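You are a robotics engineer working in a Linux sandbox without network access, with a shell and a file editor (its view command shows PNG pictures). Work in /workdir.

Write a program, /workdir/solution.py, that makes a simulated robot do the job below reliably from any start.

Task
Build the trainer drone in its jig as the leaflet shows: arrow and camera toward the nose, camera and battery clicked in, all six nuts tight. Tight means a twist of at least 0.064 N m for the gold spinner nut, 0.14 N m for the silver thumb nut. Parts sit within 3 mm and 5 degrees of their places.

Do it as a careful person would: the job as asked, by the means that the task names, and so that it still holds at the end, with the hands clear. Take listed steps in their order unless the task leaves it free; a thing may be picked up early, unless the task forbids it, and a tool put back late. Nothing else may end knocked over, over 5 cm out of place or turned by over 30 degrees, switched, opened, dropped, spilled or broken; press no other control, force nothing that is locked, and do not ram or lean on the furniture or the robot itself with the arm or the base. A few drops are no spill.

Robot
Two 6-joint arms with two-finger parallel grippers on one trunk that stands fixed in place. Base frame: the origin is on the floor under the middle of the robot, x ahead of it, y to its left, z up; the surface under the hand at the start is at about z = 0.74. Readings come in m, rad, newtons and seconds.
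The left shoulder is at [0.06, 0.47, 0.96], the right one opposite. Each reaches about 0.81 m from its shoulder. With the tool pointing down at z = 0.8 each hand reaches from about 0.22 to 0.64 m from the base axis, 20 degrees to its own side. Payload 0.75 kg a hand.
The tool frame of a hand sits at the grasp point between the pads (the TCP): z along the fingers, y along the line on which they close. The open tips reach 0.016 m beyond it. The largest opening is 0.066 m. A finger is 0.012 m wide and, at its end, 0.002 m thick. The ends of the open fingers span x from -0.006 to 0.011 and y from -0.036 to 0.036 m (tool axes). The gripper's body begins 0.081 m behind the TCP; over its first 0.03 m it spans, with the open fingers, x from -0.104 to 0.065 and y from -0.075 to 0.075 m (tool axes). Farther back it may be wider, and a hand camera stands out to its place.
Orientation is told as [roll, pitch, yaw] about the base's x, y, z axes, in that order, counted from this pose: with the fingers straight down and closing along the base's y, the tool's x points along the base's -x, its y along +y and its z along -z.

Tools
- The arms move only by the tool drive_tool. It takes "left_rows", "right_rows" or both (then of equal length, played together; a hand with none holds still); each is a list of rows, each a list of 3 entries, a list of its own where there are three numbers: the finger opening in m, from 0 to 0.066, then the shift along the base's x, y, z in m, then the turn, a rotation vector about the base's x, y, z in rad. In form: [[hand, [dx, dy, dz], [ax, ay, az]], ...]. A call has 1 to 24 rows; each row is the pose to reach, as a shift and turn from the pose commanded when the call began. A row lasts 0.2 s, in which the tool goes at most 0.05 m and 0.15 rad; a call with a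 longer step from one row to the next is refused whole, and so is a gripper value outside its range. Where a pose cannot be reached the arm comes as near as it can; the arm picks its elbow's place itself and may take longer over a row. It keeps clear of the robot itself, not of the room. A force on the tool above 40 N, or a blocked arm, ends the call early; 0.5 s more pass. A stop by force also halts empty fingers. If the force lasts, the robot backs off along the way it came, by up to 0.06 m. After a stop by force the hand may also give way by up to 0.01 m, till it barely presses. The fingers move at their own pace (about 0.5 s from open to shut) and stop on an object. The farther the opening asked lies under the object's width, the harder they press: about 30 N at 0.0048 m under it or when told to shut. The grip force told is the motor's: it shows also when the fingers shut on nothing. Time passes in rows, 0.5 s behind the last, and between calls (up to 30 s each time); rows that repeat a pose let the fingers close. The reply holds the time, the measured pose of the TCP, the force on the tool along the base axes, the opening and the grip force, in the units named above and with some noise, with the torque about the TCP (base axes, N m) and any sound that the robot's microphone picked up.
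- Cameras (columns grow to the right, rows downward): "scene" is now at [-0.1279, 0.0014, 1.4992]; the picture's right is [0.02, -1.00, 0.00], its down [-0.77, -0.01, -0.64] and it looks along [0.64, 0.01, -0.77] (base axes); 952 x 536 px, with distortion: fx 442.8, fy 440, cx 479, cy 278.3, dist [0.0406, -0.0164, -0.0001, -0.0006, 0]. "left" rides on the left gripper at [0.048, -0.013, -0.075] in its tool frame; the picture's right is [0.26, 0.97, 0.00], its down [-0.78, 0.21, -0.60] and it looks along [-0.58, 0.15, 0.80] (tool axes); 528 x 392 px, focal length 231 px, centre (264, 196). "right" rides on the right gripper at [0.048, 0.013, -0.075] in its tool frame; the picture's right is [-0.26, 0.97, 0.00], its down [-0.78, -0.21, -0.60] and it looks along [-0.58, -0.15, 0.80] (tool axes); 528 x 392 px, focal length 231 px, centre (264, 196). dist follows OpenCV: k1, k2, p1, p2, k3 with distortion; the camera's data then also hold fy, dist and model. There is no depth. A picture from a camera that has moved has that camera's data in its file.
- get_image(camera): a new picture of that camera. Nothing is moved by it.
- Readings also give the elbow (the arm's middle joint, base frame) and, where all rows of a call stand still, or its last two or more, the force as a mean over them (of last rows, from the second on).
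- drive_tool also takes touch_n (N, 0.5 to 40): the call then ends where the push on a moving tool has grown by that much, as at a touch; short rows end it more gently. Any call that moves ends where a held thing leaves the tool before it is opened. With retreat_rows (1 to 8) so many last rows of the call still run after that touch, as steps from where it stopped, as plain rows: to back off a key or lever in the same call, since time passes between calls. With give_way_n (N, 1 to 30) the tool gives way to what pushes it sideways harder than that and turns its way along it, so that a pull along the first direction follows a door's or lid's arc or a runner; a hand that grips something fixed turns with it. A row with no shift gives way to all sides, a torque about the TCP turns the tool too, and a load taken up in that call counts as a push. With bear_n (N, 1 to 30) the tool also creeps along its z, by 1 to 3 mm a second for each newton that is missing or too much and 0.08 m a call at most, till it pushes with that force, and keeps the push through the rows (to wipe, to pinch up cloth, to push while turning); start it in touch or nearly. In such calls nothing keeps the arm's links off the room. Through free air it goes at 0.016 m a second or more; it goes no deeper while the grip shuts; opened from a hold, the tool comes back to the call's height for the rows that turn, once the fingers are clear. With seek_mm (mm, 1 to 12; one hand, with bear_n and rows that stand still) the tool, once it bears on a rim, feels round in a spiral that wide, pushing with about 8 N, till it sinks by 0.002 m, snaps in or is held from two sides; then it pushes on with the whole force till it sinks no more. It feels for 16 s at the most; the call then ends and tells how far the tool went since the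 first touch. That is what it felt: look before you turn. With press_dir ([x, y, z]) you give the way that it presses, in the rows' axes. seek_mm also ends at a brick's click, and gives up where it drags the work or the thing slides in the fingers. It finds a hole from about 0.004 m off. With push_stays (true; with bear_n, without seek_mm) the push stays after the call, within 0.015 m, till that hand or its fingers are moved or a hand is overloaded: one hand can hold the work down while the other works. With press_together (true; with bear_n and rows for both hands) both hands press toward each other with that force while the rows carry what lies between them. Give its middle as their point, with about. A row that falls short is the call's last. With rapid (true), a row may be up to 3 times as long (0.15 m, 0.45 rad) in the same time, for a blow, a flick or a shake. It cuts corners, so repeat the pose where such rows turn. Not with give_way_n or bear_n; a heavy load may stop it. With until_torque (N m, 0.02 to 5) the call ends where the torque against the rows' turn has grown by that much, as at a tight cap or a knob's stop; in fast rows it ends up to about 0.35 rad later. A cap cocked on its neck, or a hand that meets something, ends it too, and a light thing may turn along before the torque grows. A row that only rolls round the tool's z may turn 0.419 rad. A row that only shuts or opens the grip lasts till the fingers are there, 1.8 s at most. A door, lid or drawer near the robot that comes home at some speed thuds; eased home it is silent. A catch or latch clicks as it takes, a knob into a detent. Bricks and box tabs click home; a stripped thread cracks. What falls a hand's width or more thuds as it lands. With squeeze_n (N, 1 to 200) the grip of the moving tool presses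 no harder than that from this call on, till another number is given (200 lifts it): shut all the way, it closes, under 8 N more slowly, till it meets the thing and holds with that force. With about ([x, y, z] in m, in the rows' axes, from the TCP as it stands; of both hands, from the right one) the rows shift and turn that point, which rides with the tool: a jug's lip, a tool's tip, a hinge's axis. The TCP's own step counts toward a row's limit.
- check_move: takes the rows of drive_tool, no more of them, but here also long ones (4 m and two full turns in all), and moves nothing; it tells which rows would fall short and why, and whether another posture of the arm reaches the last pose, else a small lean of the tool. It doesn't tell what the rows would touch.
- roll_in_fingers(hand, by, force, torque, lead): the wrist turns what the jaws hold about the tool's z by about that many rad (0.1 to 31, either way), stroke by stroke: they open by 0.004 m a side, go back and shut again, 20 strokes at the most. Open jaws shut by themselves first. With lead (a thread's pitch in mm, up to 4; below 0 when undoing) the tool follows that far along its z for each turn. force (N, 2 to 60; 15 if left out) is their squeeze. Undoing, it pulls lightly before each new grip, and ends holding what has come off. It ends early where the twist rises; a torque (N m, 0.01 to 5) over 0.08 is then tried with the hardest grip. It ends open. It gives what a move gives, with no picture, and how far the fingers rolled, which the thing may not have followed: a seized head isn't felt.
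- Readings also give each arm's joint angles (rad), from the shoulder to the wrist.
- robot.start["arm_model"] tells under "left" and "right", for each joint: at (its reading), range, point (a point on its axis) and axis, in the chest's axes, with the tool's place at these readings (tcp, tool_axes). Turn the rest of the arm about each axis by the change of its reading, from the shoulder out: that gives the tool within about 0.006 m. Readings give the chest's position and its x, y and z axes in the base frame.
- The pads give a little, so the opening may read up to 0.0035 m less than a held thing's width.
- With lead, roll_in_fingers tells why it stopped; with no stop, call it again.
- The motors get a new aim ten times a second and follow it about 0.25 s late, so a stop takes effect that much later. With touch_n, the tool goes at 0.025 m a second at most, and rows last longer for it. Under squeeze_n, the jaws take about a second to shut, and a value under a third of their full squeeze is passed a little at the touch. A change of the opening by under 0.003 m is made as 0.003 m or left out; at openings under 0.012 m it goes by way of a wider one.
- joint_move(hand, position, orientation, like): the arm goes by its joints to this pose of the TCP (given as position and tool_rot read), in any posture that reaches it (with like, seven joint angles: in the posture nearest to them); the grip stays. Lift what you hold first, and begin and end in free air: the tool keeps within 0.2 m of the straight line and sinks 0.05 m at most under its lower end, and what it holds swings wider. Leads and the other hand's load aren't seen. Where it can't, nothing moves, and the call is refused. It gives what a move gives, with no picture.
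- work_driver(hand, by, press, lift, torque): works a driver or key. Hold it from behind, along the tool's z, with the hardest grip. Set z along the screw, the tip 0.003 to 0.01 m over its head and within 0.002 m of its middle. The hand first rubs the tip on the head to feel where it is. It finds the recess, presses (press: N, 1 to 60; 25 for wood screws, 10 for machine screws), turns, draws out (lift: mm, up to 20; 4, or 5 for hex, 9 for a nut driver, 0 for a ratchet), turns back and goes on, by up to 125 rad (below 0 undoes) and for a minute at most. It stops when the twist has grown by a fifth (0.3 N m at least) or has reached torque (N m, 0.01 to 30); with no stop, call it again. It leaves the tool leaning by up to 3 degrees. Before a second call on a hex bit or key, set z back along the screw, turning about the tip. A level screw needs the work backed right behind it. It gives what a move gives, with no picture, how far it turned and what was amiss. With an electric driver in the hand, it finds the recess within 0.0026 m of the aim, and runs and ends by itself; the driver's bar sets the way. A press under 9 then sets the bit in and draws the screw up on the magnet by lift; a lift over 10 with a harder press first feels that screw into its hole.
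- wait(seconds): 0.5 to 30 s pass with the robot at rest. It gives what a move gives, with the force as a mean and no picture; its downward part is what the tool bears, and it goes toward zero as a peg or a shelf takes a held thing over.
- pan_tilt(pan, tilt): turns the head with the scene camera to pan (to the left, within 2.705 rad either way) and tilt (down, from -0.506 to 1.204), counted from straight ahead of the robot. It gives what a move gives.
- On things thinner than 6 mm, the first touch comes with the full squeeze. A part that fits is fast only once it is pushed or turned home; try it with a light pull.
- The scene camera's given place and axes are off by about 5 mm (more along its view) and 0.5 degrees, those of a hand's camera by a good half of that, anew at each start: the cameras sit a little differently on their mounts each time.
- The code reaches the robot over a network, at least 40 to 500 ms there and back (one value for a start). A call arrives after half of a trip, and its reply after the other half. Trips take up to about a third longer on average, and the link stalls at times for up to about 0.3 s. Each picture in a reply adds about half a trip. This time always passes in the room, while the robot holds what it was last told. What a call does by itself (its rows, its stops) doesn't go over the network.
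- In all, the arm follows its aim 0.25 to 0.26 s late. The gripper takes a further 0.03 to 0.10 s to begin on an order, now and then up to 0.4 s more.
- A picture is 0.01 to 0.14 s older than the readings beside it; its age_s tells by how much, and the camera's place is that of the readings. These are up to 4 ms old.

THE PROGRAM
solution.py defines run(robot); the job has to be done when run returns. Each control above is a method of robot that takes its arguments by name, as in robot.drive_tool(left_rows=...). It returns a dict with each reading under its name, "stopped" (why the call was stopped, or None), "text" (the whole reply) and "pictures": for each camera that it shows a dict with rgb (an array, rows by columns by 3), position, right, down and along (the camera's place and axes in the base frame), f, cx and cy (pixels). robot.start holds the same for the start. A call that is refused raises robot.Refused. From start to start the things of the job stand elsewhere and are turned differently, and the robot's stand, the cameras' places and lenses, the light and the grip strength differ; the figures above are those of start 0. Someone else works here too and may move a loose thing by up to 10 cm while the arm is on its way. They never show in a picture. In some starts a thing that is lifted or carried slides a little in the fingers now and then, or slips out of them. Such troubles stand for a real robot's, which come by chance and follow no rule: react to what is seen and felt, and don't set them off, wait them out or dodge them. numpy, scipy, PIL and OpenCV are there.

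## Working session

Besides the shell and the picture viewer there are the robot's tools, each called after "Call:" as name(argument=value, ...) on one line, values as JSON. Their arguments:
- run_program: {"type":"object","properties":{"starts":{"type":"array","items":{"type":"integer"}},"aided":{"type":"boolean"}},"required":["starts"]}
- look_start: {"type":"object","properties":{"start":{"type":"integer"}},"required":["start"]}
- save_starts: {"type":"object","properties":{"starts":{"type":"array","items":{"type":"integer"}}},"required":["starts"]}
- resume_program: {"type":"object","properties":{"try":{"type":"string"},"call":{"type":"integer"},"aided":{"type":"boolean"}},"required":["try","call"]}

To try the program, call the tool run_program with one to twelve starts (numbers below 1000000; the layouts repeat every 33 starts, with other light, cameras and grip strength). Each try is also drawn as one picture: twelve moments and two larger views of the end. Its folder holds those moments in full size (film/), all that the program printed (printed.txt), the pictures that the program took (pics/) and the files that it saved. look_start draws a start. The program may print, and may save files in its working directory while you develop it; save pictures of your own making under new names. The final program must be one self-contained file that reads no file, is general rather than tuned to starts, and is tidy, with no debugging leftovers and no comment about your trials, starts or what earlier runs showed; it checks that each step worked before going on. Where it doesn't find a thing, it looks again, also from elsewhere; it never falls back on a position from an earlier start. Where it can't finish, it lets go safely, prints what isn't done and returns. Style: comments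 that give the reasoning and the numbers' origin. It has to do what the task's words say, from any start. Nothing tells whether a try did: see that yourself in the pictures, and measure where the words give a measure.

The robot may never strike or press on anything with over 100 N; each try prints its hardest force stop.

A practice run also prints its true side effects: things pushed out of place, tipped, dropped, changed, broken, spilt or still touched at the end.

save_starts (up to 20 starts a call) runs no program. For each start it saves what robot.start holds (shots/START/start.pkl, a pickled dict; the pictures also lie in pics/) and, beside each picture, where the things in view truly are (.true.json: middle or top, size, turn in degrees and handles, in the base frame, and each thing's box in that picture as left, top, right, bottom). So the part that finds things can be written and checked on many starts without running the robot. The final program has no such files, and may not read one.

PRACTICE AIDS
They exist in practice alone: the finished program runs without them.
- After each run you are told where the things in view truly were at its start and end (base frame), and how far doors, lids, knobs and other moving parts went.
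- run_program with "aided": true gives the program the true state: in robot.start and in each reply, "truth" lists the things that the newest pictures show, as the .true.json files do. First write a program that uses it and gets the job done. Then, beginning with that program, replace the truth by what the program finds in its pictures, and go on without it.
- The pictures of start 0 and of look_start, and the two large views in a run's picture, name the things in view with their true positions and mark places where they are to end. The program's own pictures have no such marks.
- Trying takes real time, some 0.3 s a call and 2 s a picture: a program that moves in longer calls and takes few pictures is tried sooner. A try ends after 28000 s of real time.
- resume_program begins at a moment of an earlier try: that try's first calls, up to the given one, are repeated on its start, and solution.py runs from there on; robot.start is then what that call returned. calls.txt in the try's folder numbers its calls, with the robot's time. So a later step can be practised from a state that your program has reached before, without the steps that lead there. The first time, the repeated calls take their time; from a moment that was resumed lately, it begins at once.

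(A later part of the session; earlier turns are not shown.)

```bash
cd /workdir/dev; cat parts.py view.py; cat x3.py dlog.py; cat ../tmp/t50.py ../tmp/ld.py
```

```text
from view import *
#--
# The kit as measured in the cameras' pictures, in mm. Each part's z runs up from its underside as it sits in the
# drone, and x runs to the tail (for a motor arm: out to the motor).
TABLE = 0.74
STUD_X, MOTOR_X, SOCKET_X = 52.0, 123.5, -74.5
DECK, PLATE, BAR, TUBE, MOTOR, HUB = 24.0, 2.5, 5.0, 31.0, 25.0, 7.0
STUD_TOP, SHAFT_TOP = 54.0, 41.0


def hole(x, y, z0, z1, r, paint=BLACK):
    """A bore, drawn as a plug that just shows at both ends."""
    return rod(x, y, z0 - 0.02, z1 + 0.02, r, paint, sides=12)


def fence(x, y, long_x, long_y, thick, z0, z1, bevel, paint):
    """Four walls round a pocket of half sizes x and y."""
    half = [wall(x, x + thick, long_x, z0, z1, bevel, paint)] + spun([wall(y, y + thick, long_y, z0, z1, bevel, paint)], 90)
    return half + spun(half, 180)


def jig_solids():
    def tab(inner, half, mid, degrees):
        return spun([wall(inner, inner + 3.8, half, DECK, DECK + 6, 2, ORANGE, mid)], degrees)

    solids = [box(-112, 112, -112, 112, 0, 8, BEIGE), box(-92.4, 68.3, -32.4, 32.4, 8, DECK, GREY)]
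    solids += tab(64.6, 14, 0, 0) + tab(88.2, 14, 0, 180)
    for s in (-1, 1):
        solids += [rod(-83.1, s * 83.1, 8, DECK + PLATE, 12.5, RED), rod(83.1, s * 83.1, 8, DECK + PLATE, 12.5, SLATE)]
        solids += tab(28.45, 7.8, s * 67.7, s * 90) + tab(28.45, 7.8, -s * 52.9, s * 90)
    return solids


def bottom_solids():
    solids = [box(-88, 64, -28, 28, 0, PLATE, CARBON)]
    solids += [rod(x, 0, PLATE, STUD_TOP, 2.4, STEEL, sides=12) for x in (-STUD_X, STUD_X)]
    for degrees in (45, 135, 225, 315):
        solids += spun([rod(r, 0, PLATE, 7.0, 2.0, STEEL, sides=8) for r in (17.1, 31.1)], degrees)
    return solids + moved(fence(9.4, 11.5, 8.9, 8.4, 2.8, PLATE, 8.0, 1.0, YELLOW), pose(None, (SOCKET_X * MM, 0, 0)))


def arm_solids(sleeve, ring):
    motor = [rod(0, 0, 0, BAR, 15.1, CARBON), rod(0, 0, BAR, 6.5, 15.2, ring), rod(0, 0, 6.5, 22, 13.45, BLACK),
             rod(0, 0, 22, 24.3, 13.25, ring), rod(0, 0, 24.3, 24.32, 11.2, COPPER), rod(0, 0, 24.3, MOTOR, 5.5, SILVER, sides=12),
             rod(0, 0, MOTOR, 39.5, 2.4, STEEL, sides=12), rod(0, 0, 39.5, SHAFT_TOP, 2.4, STEEL, 1.2, 12)]
    motor += [spoke for degrees in (0, 60, 120) for spoke in spun([box(-11, 11, -1.27, 1.27, 24.3, 24.35, SILVER)], degrees)]
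    return ([box(10.5, MOTOR_X - 8, -6.9, 6.9, 0, BAR, CARBON), box(52.8, 97.2, -6.4, 6.4, BAR, 11.4, sleeve)]
            + [hole(x, 0, 0, BAR, 2.3, UNKNOWN) for x in (17.1, 31.1)]
            + [box(x - 1.4, x + 1.4, -7.1, 7.1, 0, 11.7, SLATE) for x in (60, 89.9)] + moved(motor, pose(None, (MOTOR_X * MM, 0, 0))))


def clamp_solids():
    solids = [box(-61, 61, -24, 24, 0, 2, CLAMP)]
    for s in (-1, 1):
        solids += [rod(s * STUD_X, 0, 2, TUBE, 5.7, RED), hole(s * STUD_X, 0, 0, TUBE, 2.8)]
        solids += [rod(s * 15.25, y, 2, 11.5, 1.2, STEEL, sides=6) for y in (-15.25, 15.25)]
    return solids


def camera_solids():
    lens = moved([rod(0, 0, 8.7, 17.8, 6.7, BLACK)], pose(rot_y(-math.pi / 2), (0, 0, 16.4 * MM)))
    screws = moved([hole(0, 0, -10.6, 10.6, 1.7, UNKNOWN)], pose(rot_x(math.pi / 2), (0, 0, 16.4 * MM)))
    return [box(-8.7, 8.7, -10.6, 10.6, 0, 26.7, YELLOW)] + lens + screws


def board_solids():
    solids = [box(-18.55, 18.55, -18.55, 18.55, 2.9, 14.4, GREEN), box(-8.4, 8.4, -8.4, 8.4, 14.4, 15.7, BLACK),
              box(12.3, 18.6, -4, 4, 14.4, 16.2, WHITE), box(0.4, 7.6, -2.35, 2.35, 15.7, 15.75, WHITE),
              prism([(-8.6, 0), (0.4, -6.3), (0.4, 6.3)], 15.7, 15.75, WHITE)]
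    for s in (-1, 1):
        solids.append(box(-6, 6, s * 12, s * 18, 14.4, 16.4, CREAM))
        for y in (-15.25, 15.25):
            solids += [rod(s * 15.25, y, 0, 16.3, 3.7, BLUE, sides=12), hole(s * 15.25, y, 0, 16.3, 1.5)]
    return solids


def tray_solids():
    return ([box(-63, 63, -22, 22, 0, PLATE, CARBON), box(-4.2, 4.2, -6.1, 6.1, PLATE, PLATE + 0.3, YELLOW)]
            + [hole(x, 0, 0, PLATE, 3.0, UNKNOWN) for x in (-STUD_X, STUD_X)]
            + fence(36.5, 18, 14.4, 20, 3.1, PLATE, 10, 1.1, TEAL))


def battery_solids():
    return [box(-35.3, 35.3, -17, 17, 0, 31.3, GREY), box(-27.8, 27.8, -12.7, 12.7, 31, 32, ORANGE),
            box(-30, 30, -17.5, 17.5, 9.6, 24.7, ORANGE)]


def thumb_solids():
    return [rod(0, 0, 0, 3, 6, SILVER), rod(0, 0, 3, 13, 9.6, SILVER), hole(0, 0, 0, 13, 2.5)]


def spinner_solids():
    profile = [(0, 6.9), (10, 6.9), (13.4, 5.9), (18.4, 3.0), (19.8, 0.8)]
    return ([rod(0, 0, z0, z1, r0, GOLD, r1, 16) for (z0, r0), (z1, r1) in zip(profile, profile[1:])]
            + [hole(0, 0, 0, 1, 2.5)])


def propeller_solids(paint, hand):
    # Sections of a blade: its radius, then y and z of the low edge and of the high edge.
    sections = [(6, -4.2, 1.9, 4.5, 6.1), (14, -5.9, 1.3, 7.9, 6.6), (24, -8.1, 1.4, 11.3, 6.7),
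                (34, -8.0, 2.1, 11.4, 6.7), (46, -7.1, 3.1, 8.8, 6.0), (56, -5.8, 4.0, 4.9, 5.6), (63.5, -2.0, 4.8, -1.3, 4.8)]
    blade = []
    for (x0, a0, za0, b0, zb0), (x1, a1, za1, b1, zb1) in zip(sections, sections[1:]):
        ring = np.array([(x0, a0, za0), (x1, a1, za1), (x1, b1, zb1), (x0, b0, zb0)])[::hand] * (1, hand, 1)
        blade.append(loft(ring - (0, 0, 0.3), ring + (0, 0, 0.3), paint))
    return [rod(0, 0, 0, HUB, 6.3, paint), hole(0, 0, 0, HUB, 2.55, UNKNOWN)] + blade + spun(blade, 120) + spun(blade, 240)


def rack_solids():
    half = [box(28, 40, -121, 121, 0, 10, WOOD), box(-28, 28, 112, 121, 0, 6, WOOD)]
    return half + spun(half, 180)


def peg_board_solids():
    return [box(-84, 84, -84, 84, 0, 6, WOOD)] + [peg for x in (-67, 67) for y in (-67, 67) for peg in (
        rod(x, y, 6, 20, 4.5, WOOD, sides=12), rod(x, y, 20, 25, 2, STEEL, sides=6))]


def leaflet_solids():
    """An A3 sheet on a board that leans back."""
    low, high = ([(x, -210, z), (x + 3, -210, z), (x + 3, 210, z), (x, 210, z)] for x, z in ((0, 0), (142, 265)))
    return [loft(low, high, PAPER)]


UPRIGHT = [np.eye(3)]
ON_SIDE = [rot_x(math.pi / 2), rot_x(-math.pi / 2)]
ON_END = [rot_y(math.pi / 2), rot_y(-math.pi / 2)]
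UPTURNED = [rot_x(math.pi)]


def across(axis, x, y, z, width, cost=0.0):
    """A place to grip: the fingers close on a point along an axis of the part (0, 1, 2)."""
    return [(np.array([x, y, z]) * MM, np.eye(3)[axis] * s, width * MM, cost) for s in (-1, 1)]


def round_about(x, z, width, cost=0.0, ways=24):
    """Places to grip an upright cylinder, from all sides."""
    return [(np.array([x, 0, z]) * MM, rot_z(2 * math.pi * k / ways)[0], width * MM, cost) for k in range(ways)]


# A hold that costs this much or more is too uncertain for fitting a part, but will do to bring it nearer.
ROUGH = 2.0


def askew(holds, degrees, width):
    """The same holds with the fingers turned about the part's z, where the reach allows no square grip."""
    return [(centre, rot_z(math.radians(degrees) * s) @ axis, width * MM, ROUGH + degrees / 45)
            for centre, axis, _, _ in holds for s in (-1, 1)]


BOARD_HOLDS = across(1, 0, 0, 8.5, 37.1) + across(0, 0, 0, 8.5, 37.1, 0.1)
BOARD_HOLDS += askew(BOARD_HOLDS, 15, 43) + askew(BOARD_HOLDS, 30, 50) + askew(BOARD_HOLDS[:2], 45, 50.5)
TRAY_HOLDS = [hold for x in (-13, 0, 13) for z in (4.0, 6.5) for hold in across(1, x, 0, z, 44, abs(x) / 100 + z / 40)]
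TRAY_HOLDS += askew(across(1, -6, 0, 6.5, 44) + across(1, 6, 0, 6.5, 44), 25, 56)
ARM_HOLDS = (across(1, 62, 0, 6.5, 13.9) + across(1, 84, 0, 6.5, 13.9, 0.1) + round_about(MOTOR_X, 15, 27, 1.4))


class Kind:
    """A sort of part.

    key: the paint by which it is spotted. fold: how often it repeats round its z (0: it is round).
    rests: how it usually lies; falls: how else it may lie after a fall. slants: it may lie on other things.
    sure: the share of its outline that a true sighting shows at the least. holds: where it can be gripped.
    """

    def __init__(self, name, solids, key, fold=1, rests=UPRIGHT, falls=(), slants=False, sure=0.54, holds=()):
        self.name, self.shape, self.key, self.fold, self.slants = name, Shape(solids), key, fold, slants
        self.rests, self.falls, self.sure, self.holds = list(rests), list(falls), sure, holds
        if fold != 1:
            self.shape.middle[:2] = 0
            self.shape.radius = norm(np.vstack([self.shape.a, self.shape.b]) - self.shape.middle).max()

    def resting(self, R, xy=(0, 0)):
        """Its pose when it lies on the table, turned by R, with its middle over xy."""
        corners = np.vstack([self.shape.a, self.shape.b]) @ R.T
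        return pose(R, (*(xy - (R @ self.shape.middle)[:2]), TABLE - corners[:, 2].min()))

    def levelled(self, T):
        """The nearest pose to T in which it lies flat in one of its ways, and by how much T is tilted from that."""
        ups = [T[:3, :3] @ R[2] for R in self.rests + self.falls]
        if not self.fold:
            ups = [T[:3, 2], unit(UP - T[2, 2] * T[:3, 2])]
        up = max(ups, key=lambda up: up[2])
        tilt = math.acos(min(1.0, up[2]))
        return turned(T, rot(unit(np.cross(up, UP)) * tilt), apply(T, self.shape.middle)), tilt


JIG = Kind('jig', jig_solids(), RED)
RACK = Kind('rack', rack_solids(), WOOD, 2, sure=0.44)
PEG_BOARD = Kind('peg board', peg_board_solids(), WOOD, 4, sure=0.48)
LEAFLET = Kind('leaflet', leaflet_solids(), PAPER)
BOTTOM = Kind('bottom plate', bottom_solids(), YELLOW, falls=ON_SIDE, slants=True, sure=0.5,
              holds=round_about(-STUD_X, 36, 4.8) + round_about(STUD_X, 36, 4.8, 0.2))
RED_ARM = Kind('red motor arm', arm_solids(RED, CRIMSON), RED, falls=ON_SIDE, sure=0.45, holds=ARM_HOLDS)
GREY_ARM = Kind('grey motor arm', arm_solids(SLATE, SILVER), SLATE, falls=ON_SIDE, holds=ARM_HOLDS)
CLAMP_PLATE = Kind('clamp plate', clamp_solids(), RED, 2, falls=ON_SIDE, slants=True,
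                   holds=round_about(-STUD_X, 18, 11.4) + round_about(STUD_X, 18, 11.4))
CAMERA = Kind('camera', camera_solids(), YELLOW, rests=ON_SIDE + UPRIGHT, falls=ON_END + UPTURNED,
              holds=across(1, 0, 0, 17, 21.2) + across(0, -4.55, 0, 16.4, 26.5, 0.3) + across(2, 0, 0, 13.35, 26.7))
BOARD = Kind('autopilot board', board_solids(), BLUE, falls=ON_SIDE + ON_END + UPTURNED, holds=BOARD_HOLDS)
TRAY = Kind('battery plate', tray_solids(), TEAL, 2, falls=UPTURNED, slants=True, holds=TRAY_HOLDS)
THUMB_NUT = Kind('thumb nut', thumb_solids(), SILVER, 0, falls=ON_SIDE[:1], sure=0.62,
                 holds=round_about(0, 8, 19.6) + round_about(0, 11, 19.6, 0.6))
BATTERY = Kind('battery', battery_solids(), ORANGE, 2, falls=ON_SIDE[:1] + UPTURNED,
               holds=[hold for x in (-15, 0, 15) for hold in across(1, x, 0, 19, 34.5, abs(x) / 40)] + across(2, 0, 0, 16, 32))
BLUE_PROP = Kind('blue propeller', propeller_solids(BLUE, 1), BLUE, 3, slants=True, sure=0.65)
WHITE_PROP = Kind('white propeller', propeller_solids(WHITE, -1), WHITE, 3, slants=True, sure=0.68)
SPINNER = Kind('spinner nut', spinner_solids(), GOLD, 0, rests=ON_SIDE[:1] + UPRIGHT, sure=0.55,
               holds=round_about(0, 6.5, 13.8))
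# In the order in which they are looked for: a large or vivid part explains away what might pass for a plainer one.
KIT = {BOTTOM: 1, CLAMP_PLATE: 1, TRAY: 1, BLUE_PROP: 2, WHITE_PROP: 2, BATTERY: 1, RED_ARM: 2, GREY_ARM: 2,
       BOARD: 1, CAMERA: 1, SPINNER: 4, THUMB_NUT: 2}
PROPS, ARMS, CLICKING = (BLUE_PROP, WHITE_PROP), (RED_ARM, GREY_ARM), (CAMERA, BATTERY)
# A propeller spins freely on its shaft, so a hand has to keep off all of its disc.
DISC = Shape([rod(0, 0, 0, 6.7, 64, UNKNOWN)])
# How far above its seat a nut stands when it is slid on and its thread is about to take.
THREAD = {THUMB_NUT: 5.5 * MM, SPINNER: 5.0 * MM}
# How each kind goes in: the part that locates it (None: the nearest motor), how far above its seat (a nut: above its
# thread) it first meets pins or walls, under what height it is surely past their ends, the points on it that meet
# them, and the height at which those show (mm).
STUDS = [(-STUD_X, 0), (STUD_X, 0)]
for kinds, host, entry, inside, mates, top in (
        ([JIG], None, 0, 0, [(0, 0)], 0), ([BOTTOM], JIG, 6, 3, [(-88, 0), (64, 0)], PLATE), (ARMS, BOTTOM, 4.5, 2.3, [(17.1, 0), (31.1, 0)], BAR),
        ([CLAMP_PLATE], BOTTOM, 46, 42, STUDS, TUBE), ([CAMERA], BOTTOM, 5.5, 3.5, [(0, 0)], 26.7),
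        ([BOARD], CLAMP_PLATE, 9.5, 5.5, [(15.25, 15.25), (-15.25, -15.25)], 16.3), ([TRAY], BOTTOM, 15, 11, STUDS, PLATE),
        ([THUMB_NUT], BOTTOM, 6.5, 2.8, [(0, 0)], 13), ([BATTERY], TRAY, 7.5, 5, [(0, 0)], 32),
        (PROPS, None, 16, 11.5, [(0, 0)], HUB), ([SPINNER], None, 4.0, 1.3, [(0, 0)], 19.8)):
    for kind in kinds:
        kind.host, kind.entry, kind.inside = host, entry * MM, inside * MM
        kind.mates = np.array([(x, y, 0) for x, y in mates]) * MM
        kind.marks = kind.mates + top * MM * UP
from shape import *
from paints import *
#--


class View:
    """A picture as from a pinhole camera at pose T, with colours relative to the bare table's."""

    def __init__(self, picture, white, T=None):
        rgb = picture['rgb']
        self.f, self.centre = picture['f'], np.array([picture['cx'], picture['cy']]) - 0.5
        if 'dist' in picture:
            K = np.array([[self.f, 0, self.centre[0]], [0, picture['fy'], self.centre[1]], [0, 0, 1]])
            pinhole = K.copy()
            pinhole[1, 1] = self.f
            maps = cv2.initUndistortRectifyMap(K, np.array(picture['dist'], float), None, pinhole,
                                               rgb.shape[1::-1], cv2.CV_32FC1)
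            rgb = cv2.remap(rgb, *maps, cv2.INTER_CUBIC, borderMode=cv2.BORDER_REPLICATE)
        self.rgb, self.white = rgb, np.float32(white)
        self.size = np.array(rgb.shape[1::-1])
        self.T = camera_pose(picture) if T is None else T
        self.covered = np.zeros(rgb.shape[:2], np.uint8)

    @property
    def eye(self):
        return self.T[:3, 3]

    @property
    def image(self):
        return self.rgb / self.white

    def cropped(self, centre, radius):
        """The part of the picture that shows a ball, or None if there is none."""
        uv = self.pixels(centre + radius * np.array([(x, y, z) for x in (-1, 1) for y in (-1, 1) for z in (-0.4, 0.6)]))
        (u0, v0), (u1, v1) = np.clip([uv.min(0), uv.max(0)], 0, self.size).astype(int)
        if min(u1 - u0, v1 - v0) < 12:
            return None
        view = copy.copy(self)
        view.rgb, view.covered = self.rgb[v0:v1, u0:u1], self.covered[v0:v1, u0:u1]
        view.centre, view.size = self.centre - (u0, v0), np.array([u1 - u0, v1 - v0])
        return view

    def mask(self, bodies):
        """Marks the pixels that bodies cover."""
        mask = np.zeros(self.rgb.shape[:2], np.uint8)
        for shape, T in bodies:
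            for low, high, _, _ in shape.solids:
                corners = apply(T, np.vstack([low, high]))
                if ((corners - self.eye) @ self.T[:3, 2]).min() > 0:
                    uv = np.clip(self.pixels(corners), -9999, 9999)
                    cv2.fillConvexPoly(mask, cv2.convexHull(np.rint(uv).astype(np.int32)), 1)
        return mask

    def pixels(self, points):
        c = (points - self.eye) @ self.T[:3, :3]
        return c[..., :2] / np.maximum(c[..., 2:], 1e-4) * self.f + self.centre

    def rays(self, uv):
        xy = (np.asarray(uv, float) - self.centre) / self.f
        return unit(np.concatenate([xy, np.ones_like(xy[..., :1])], -1)) @ self.T[:3, :3].T

    def at_height(self, uv, z):
        d = self.rays(uv)
        return self.eye + d * (z - self.eye[2]) / np.minimum(d[..., 2:], -1e-3)

    def shows(self, uv, margin=2):
        inside = np.all((uv >= margin) & (uv <= self.size - 1 - margin), -1)
        u, v = np.moveaxis(np.clip(np.rint(uv), 0, self.size - 1).astype(int), -1, 0)
        return inside & (self.covered[v, u] == 0)

    def colours(self, uv):
        """The colours at a table of image points (rows, columns, 2)."""
        return cv2.remap(self.rgb, uv.astype(np.float32), None, cv2.INTER_LINEAR, borderMode=cv2.BORDER_REPLICATE) / self.white

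    def cast(self, bodies, uv):
        """For each pixel: the distance, the body and its solid (-1: none), and the paint seen there."""
        rays = self.rays(uv)
        far = np.full(len(rays), np.inf)
        body, solid, paint = (np.full(len(rays), v) for v in (-1, -1, UNKNOWN))
        for i, (shape, T) in enumerate(bodies):
            to = apply(T, shape.middle) - self.eye
            near = np.flatnonzero(to @ to - (rays @ to) ** 2 < shape.radius ** 2)
            if len(near):
                t, which = shape.cast(apply(inv(T), self.eye), rays[near] @ T[:3, :3])
                hit = t < far[near]
                near, which = near[hit], which[hit]
                far[near], body[near], solid[near], paint[near] = t[hit], i, which, shape.paint[which]
        return far, body, solid, paint


def camera_pose(picture):
    axes = np.array([picture[k] for k in ('right', 'down', 'along')], float).T
    u, _, vt = np.linalg.svd(axes)
    return pose(u @ vt, picture['position'])


class Outline:
    """Points along the edges of a shape that a view should show, and the image edges found across them."""

    def __init__(self, view, shape, T, others, most):
        eye = apply(inv(T), view.eye)
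        front1, front2 = (((eye - shape.a) * n).sum(1) > 0 for n in (shape.n1, shape.n2))
        edge = np.flatnonzero((front1 != front2) | (front1 & shape.sharp))
        a, b = (view.pixels(apply(T, p[edge])) for p in (shape.a, shape.b))
        length = np.minimum(norm(b - a), 600.0) * np.all((np.maximum(a, b) > 0) & (np.minimum(a, b) < view.size), 1)
        ends = np.cumsum(length)
        step = max(1.5, ends[-1] / (3 * most))
        at = np.arange(step / 2, ends[-1], step)
        k = np.searchsorted(ends, at)
        edge, share = edge[k], 1 - (ends[k] - at) / length[k]
        points = shape.a[edge] + (shape.b - shape.a)[edge] * share[:, None]
        across = unit((b - a)[k] @ [[0, -1], [1, 0]])
        uv = view.pixels(apply(T, points))
        keep = np.flatnonzero(view.shows(uv))
        sides = np.vstack([uv[keep] + s * across[keep] for s in (-0.3, 0.3)])
        _, body, solid, paint = (x.reshape(2, -1) for x in view.cast([(shape, T)] + others, sides))
        own = (body == 0) & (solid == shape.owner[edge[keep]])
        keep, paint = keep[own.any(0)], paint[:, own.any(0)]
        self.view, self.paints, self.step = view, paint, step
        self.edge, self.share = edge[keep], share[keep]
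        self.points, self.uv, self.across = points[keep], uv[keep], across[keep]
        # A stripe of paint under 1.5 px wide blurs into its neighbours, and its edges count for little.
        wider = view.cast([(shape, T)] + others, np.vstack([self.uv + s * self.across for s in (-1.5, 1.5)]))[3]
        self.weight = CONTRAST[paint[0], paint[1]] * np.where((wider.reshape(2, -1) == paint).all(0), 1, 0.3)

    def search(self, reach):
        """Keeps, for each point, the few image edges within reach whose two sides suit its paints best."""
        offsets = np.arange(-2 * reach - 4, 2 * reach + 5) / 2
        line = self.uv[:, None] + offsets[:, None] * self.across[:, None]
        along = (self.across @ [[0, -1], [1, 0]])[:, None]
        profile = sum(self.view.colours(line + s * along) for s in (-1, 0, 1)) / 3
        slope = norm(profile[:, 5:-1] + profile[:, 4:-2] - profile[:, 2:-4] - profile[:, 1:-5]) / 2
        before, here, after = slope[:, :-2], slope[:, 1:-1], slope[:, 2:]
        peak = (here > before) & (here >= after) & self.view.shows(line[:, 4:-4], 1)
        where = offsets[4:-4] + 0.25 * (after - before) / np.maximum(2 * here - before - after, 1e-6)
        behind, ahead = profile[:, 1:-7], profile[:, 7:-1]
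        strength = (here / (0.15 + (behind + ahead).mean(2) / 2)) ** 2
        worth = peak * strength / (strength + 0.15 ** 2)
        worth *= suits(behind, self.paints[0][:, None]) * suits(ahead, self.paints[1][:, None])
        best = np.argsort(-worth, 1)[:, :4]
        self.worth, self.found = np.take_along_axis(worth, best, 1), np.take_along_axis(where, best, 1)
        self.found[self.worth == 0] = 0

    def pull(self, points, spread):
        """The mean gap from each projected point to the image edges near it, and the trust in it (0 to 1)."""
        gaps = self.found - ((self.view.pixels(points) - self.uv) * self.across).sum(1)[:, None]
        w = self.worth * np.exp(-0.5 * (gaps / spread) ** 2)
        total = w.sum(1)
        return (w * gaps).sum(1) / (total + 1e-9), total / (total + 0.15)

    def jacobian(self, points, centre):
        """How far the points move across their edges (px) for a shift and a turn about a centre."""
        c = (points - self.view.eye) @ self.view.T[:3, :3]
        g = np.column_stack([self.across, -(self.across * c[:, :2]).sum(1) / c[:, 2]]) * self.view.f / c[:, 2:]
        g = g @ self.view.T[:3, :3].T
        return np.hstack([g, np.cross(points - centre, g)])


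def fit(views, shape, T, others, sd, reaches=(6, 3, 2), most=300, prior=None, pivot=None):
    """Moves a shape from pose T onto the image edges.

    sd (shifts, then turns about the pivot, in the world's axes) is how far it may lie from the prior pose.
    Returns the pose, the share of its outline that was found, and that outline's length in px.
    """
    prior, pivot = T if prior is None else prior, shape.middle if pivot is None else pivot
    stiffness = np.diag(1 / np.square(sd))
    match = length = 0.0
    for reach in reaches:
        outlines = [o for o in (Outline(v, shape, T, others, most) for v in views) if len(o.uv) > 5]
        if not outlines:
            return T, 0.0, 0.0
        for o in outlines:
            o.search(reach)
        for spread in np.geomspace(0.6 * reach, max(0.6, 0.2 * reach), 5):
            centre = apply(T, pivot)
            away = np.r_[centre - apply(prior, pivot), turn_of(T[:3, :3] @ prior[:3, :3].T)]
            H, g, match, length = stiffness.copy(), -stiffness @ away, 0.0, 0.0
            for o in outlines:
                points = apply(T, o.points)
                gap, trust = o.pull(points, spread)
                J = o.jacobian(points, centre)
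                # Neighbouring points share their errors: some 6 px of edge count as one measurement.
                w = trust * o.weight * min(1.0, o.step / 6) / (0.7 * spread) ** 2
                H += J.T @ (J * w[:, None])
                g += J.T @ (gap * w)
                match += trust @ o.weight * o.step
                length += o.weight.sum() * o.step
            d = np.linalg.solve(H, g)
            T = shifted(turned(T, rot(d[3:]), centre), d[:3])
    return T, match / max(length, 1e-6), length
from build import *
import build
import dlog,traceback,contextlib,time,os
np.set_printoptions(precision=4,suppress=True,linewidth=200)
def limit(troubles=6,done=99,wall=1e9):
    n=[0];t0=time.time()
    def stop(b,tag):
        n[0]+=tag=='trouble'
        return n[0]>=troubles or time.time()-t0>wall*60 or (tag=='step' and b.done>=done)
    return stop
def run(robot,resume=None,stop=None,then=None,**patch):
    t0=time.time();dlog.S.on=True;dlog.S.stop=stop;robot=dlog.Proxy(robot)
    with contextlib.redirect_stdout(open('out.txt','w')):
        try:
            if resume:
                b=dlog.restore('/workdir/runs/'+resume,robot)
                for k in('last_seen','penalty'): b.__dict__.setdefault(k,{})
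                for h in b.hands:
                    for k,v in dict(doubt=2.,held_width=None,expected=None).items(): h.__dict__.setdefault(k,v)
                b.__dict__.update(patch);b.__dict__.setdefault('last_carried',None)
                for h in b.hands: h.__dict__.setdefault('clicked',False)
                for i,p in enumerate(b.built):
                    if p.step is None: p.step=i
            else:
                b=Builder(robot);b.persist(b.set_up);b.persist(b.survey)
                log('missing',[k.name for k in KIT if b.missing(k)])
            then(b) if then else b.build(getattr(b,'done',0))
            b.withdraw();log('FINISHED',b.undone())
        except dlog.Done: pass
        except Exception: print(traceback.format_exc())
        import resource;log('END rss',resource.getrusage(0).ru_maxrss//1024,'cpu',time.process_time(),'clock',dlog.S.clock,'wall',time.time()-t0)
"""development only: logging, overlay pictures, checkpoints"""
import numpy as np,pickle,sys,time,math
class S: t0=time.time();calls=0;n=0;on=False;truth={};clock=0;pics=True;stop=None
def show(T):
    from geo import turn_of
    return '['+' '.join(f'{x*1e3:.1f}' for x in T[:3,3])+' | '+' '.join(f'{math.degrees(x):.1f}' for x in turn_of(T))+']'
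def log(*a):
    if S.on: print(f'{S.calls:4d}',*[f'{x:.2f}' if isinstance(x,float) else np.round(x,3) if isinstance(x,np.ndarray) else x for x in a],flush=True)
def note(tag,view,bodies,others=[]):
    if not(S.on and S.pics): return
    S.n+=1;import copy
    v=dict(rgb=view.rgb,white=view.white,T=view.T,f=view.f,centre=view.centre,size=view.size)
    import os;os.makedirs('notes',exist_ok=True)
    from parts import KIT,JIG,RACK,PEG_BOARD,LEAFLET
    names={id(k.shape):k.name for k in list(KIT)+[JIG,RACK,PEG_BOARD,LEAFLET]}
    enc=lambda L:[(names.get(id(s)) or s.solids,T) for s,T in L]
    pickle.dump((v,enc(bodies),enc(others)),open(f'notes/{S.calls:04d}_{S.n:04d}_{tag.replace(" ","-")}.pkl','wb'))
class P(pickle.Pickler):
    def persistent_id(s,o):
        if type(o).__name__=='Kind': return ('kind',o.name)
        if type(o).__name__=='Proxy': return ('robot',0)
class U(pickle.Unpickler):
    def persistent_load(s,p):
        from parts import KIT,JIG,RACK,PEG_BOARD,LEAFLET
        return s.robot if p[0]=='robot' else {k.name:k for k in list(KIT)+[JIG,RACK,PEG_BOARD,LEAFLET]}[p[1]]
class Done(BaseException): pass
def mark(b,tag):
    if not S.on: return
    import os;os.makedirs('marks',exist_ok=True)
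    P(open(f'marks/{S.calls}.pkl','wb')).dump(b);log('MARK',tag,f'clock {S.clock:.0f} cpu {time.process_time():.0f} wall {time.time()-S.t0:.0f} step {getattr(b,"done",-1)}')
    if S.stop and S.stop(b,tag): raise Done
def restore(path,robot):
    u=U(open(path,'rb'));u.robot=robot;S.calls=int(path.split('/')[-1][:-4]);return u.load()
class Proxy:
    def __init__(s,r): s.r=r;s.start=r.start;s.Refused=r.Refused;s.f=open('replies.txt','w')
    def __getattr__(s,name):
        def call(**k):
            S.calls+=1
            try: o=getattr(s.r,name)(**k)
            except s.r.Refused as e: log('REFUSED',name,e);raise
            S.clock=o.get('clock',S.clock)
            if o.get('truth'):
                S.truth=o['truth']
                with open('truth.txt','a') as f: f.write(f'{S.calls} '+'; '.join(f"{t['name']} {t.get('centre')} z{t.get('foot_top_z')} y{t.get('yaw')} t{t.get('tilt')}" for t in S.truth)+'\n')
            if name!='get_image': s.f.write(f'--- {S.calls} {name} { {a:b for a,b in k.items() if "rows" not in a} }\n{o["text"]}\n');s.f.flush()
            if o.get('stopped'): log('STOP',name,o['stopped'])
            for l in o['text'].split('\n'):
                if 'heard' in l: log('SOUND',l)
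            return o
        return call
def truth(name,seat,near=.06):
    t=sorted([t for t in S.truth if name in t['name']],key=lambda t:math.dist(t['centre'][:2],seat[:2,3]))
    return t and math.dist(t[0]['centre'][:2],seat[:2,3])<near and (t[0]['centre'][:2],t[0]['foot_top_z'][0],t[0]['yaw'],t[0]['tilt']) or ''
from ld import *
from nv import loadnote
import re
res=[]
for d in sorted(glob.glob('/workdir/runs/041*')+glob.glob('/workdir/runs/040*')):
    L=open(d+'/out.txt').read().split('\n');seen={int(l.split()[0]):l for l in L if ' seen [' in l};eng={int(l.split()[0]) for l in L if 'MARK engaged' in l}
    for f in sorted(glob.glob(d+'/notes/*sight*')):
        c=int(f.split('/')[-1][:4])
        if c<900 or c not in seen or not(c in eng or (d[-3:],c) in {('118',1572),('118',1564),('112',1617),('109',1649),('114',1036),('117',1175)}): continue
        v,B,O=loadnote(f)
        if B[0][0] is not SPINNER.shape: continue
        nut=B[0][1];v.covered=cv2.dilate(v.mask([B[0],O[-1]]),np.ones((5,5),np.uint8))
        k=min((i for i,(s,T) in enumerate(O) if s in(BLUE_PROP.shape,WHITE_PROP.shape)),key=lambda i:norm(O[i][1][:2,3]-nut[:2,3]));s,P=O[k];oth=O[:k]+O[k+1:-1]+[B[1]]
        shaft=apply(B[1][1],(MOTOR_X,0,0))
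        best=max((fit([v],s,P@pose(rot_z(y)),oth,[2.5*MM,2.5*MM,.2*MM,.002,.002,.1],(8,5,3,2),200) for y in np.arange(-1,1.01,.17)),key=lambda x:x[1])
        print(d[-3:],c,'in' if c in eng else '--','arm',((nut[:2,3]-shaft[:2])*1e3).round(1),'prop',((nut-best[0])[:2,3]*1e3).round(1),'yaw',round(math.degrees(wrap(yaw_of(best[0])-yaw_of(P),2*math.pi/3))),round(best[1],2),int(best[2]))
import sys,glob;sys.path.insert(0,'/workdir/dev')
from build import *
import dlog
np.set_printoptions(precision=3,suppress=True,linewidth=200)
def marks(run): return sorted(int(f.split('/')[-1][:-4]) for f in glob.glob(f'/workdir/runs/{run}/marks/*'))
def ld(run,call=None):
    M=marks(run);c=M[0] if call is None else max(m for m in M if m<=call)
    b=dlog.restore(f'/workdir/runs/{run}/marks/{c}.pkl',None);return b
import json,os
from PIL import Image
def pic(run,call):
    f=[f for f in glob.glob(f'/workdir/runs/{run}/pics/{call:03d}_*.png')]
    if not f: return None,None
    d=json.load(open(f[0][:-3]+'json'));d={k:np.array(v) if isinstance(v,list) else v for k,v in d.items()};d['rgb']=np.array(Image.open(f[0]).convert('RGB'));return f[0].split('_')[-1][:-4],d
def shots_of(b,run,a,z,width=None):
    out=[]
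    for c in range(a,z+1):
        side,d=pic(run,c)
        if side in('left','right'):
            h=next(h for h in b.hands if h.side==side);h.width=WIDEST if width is None else width;s=Shot(h,d);s.call=c;out.append(s)
    return out
def scene_of(b,run,c):
    d=pic(run,c)[1];v=View(d,table_colour(View(d,1.0)));v.T=b.scene_error@v.T;return v
```

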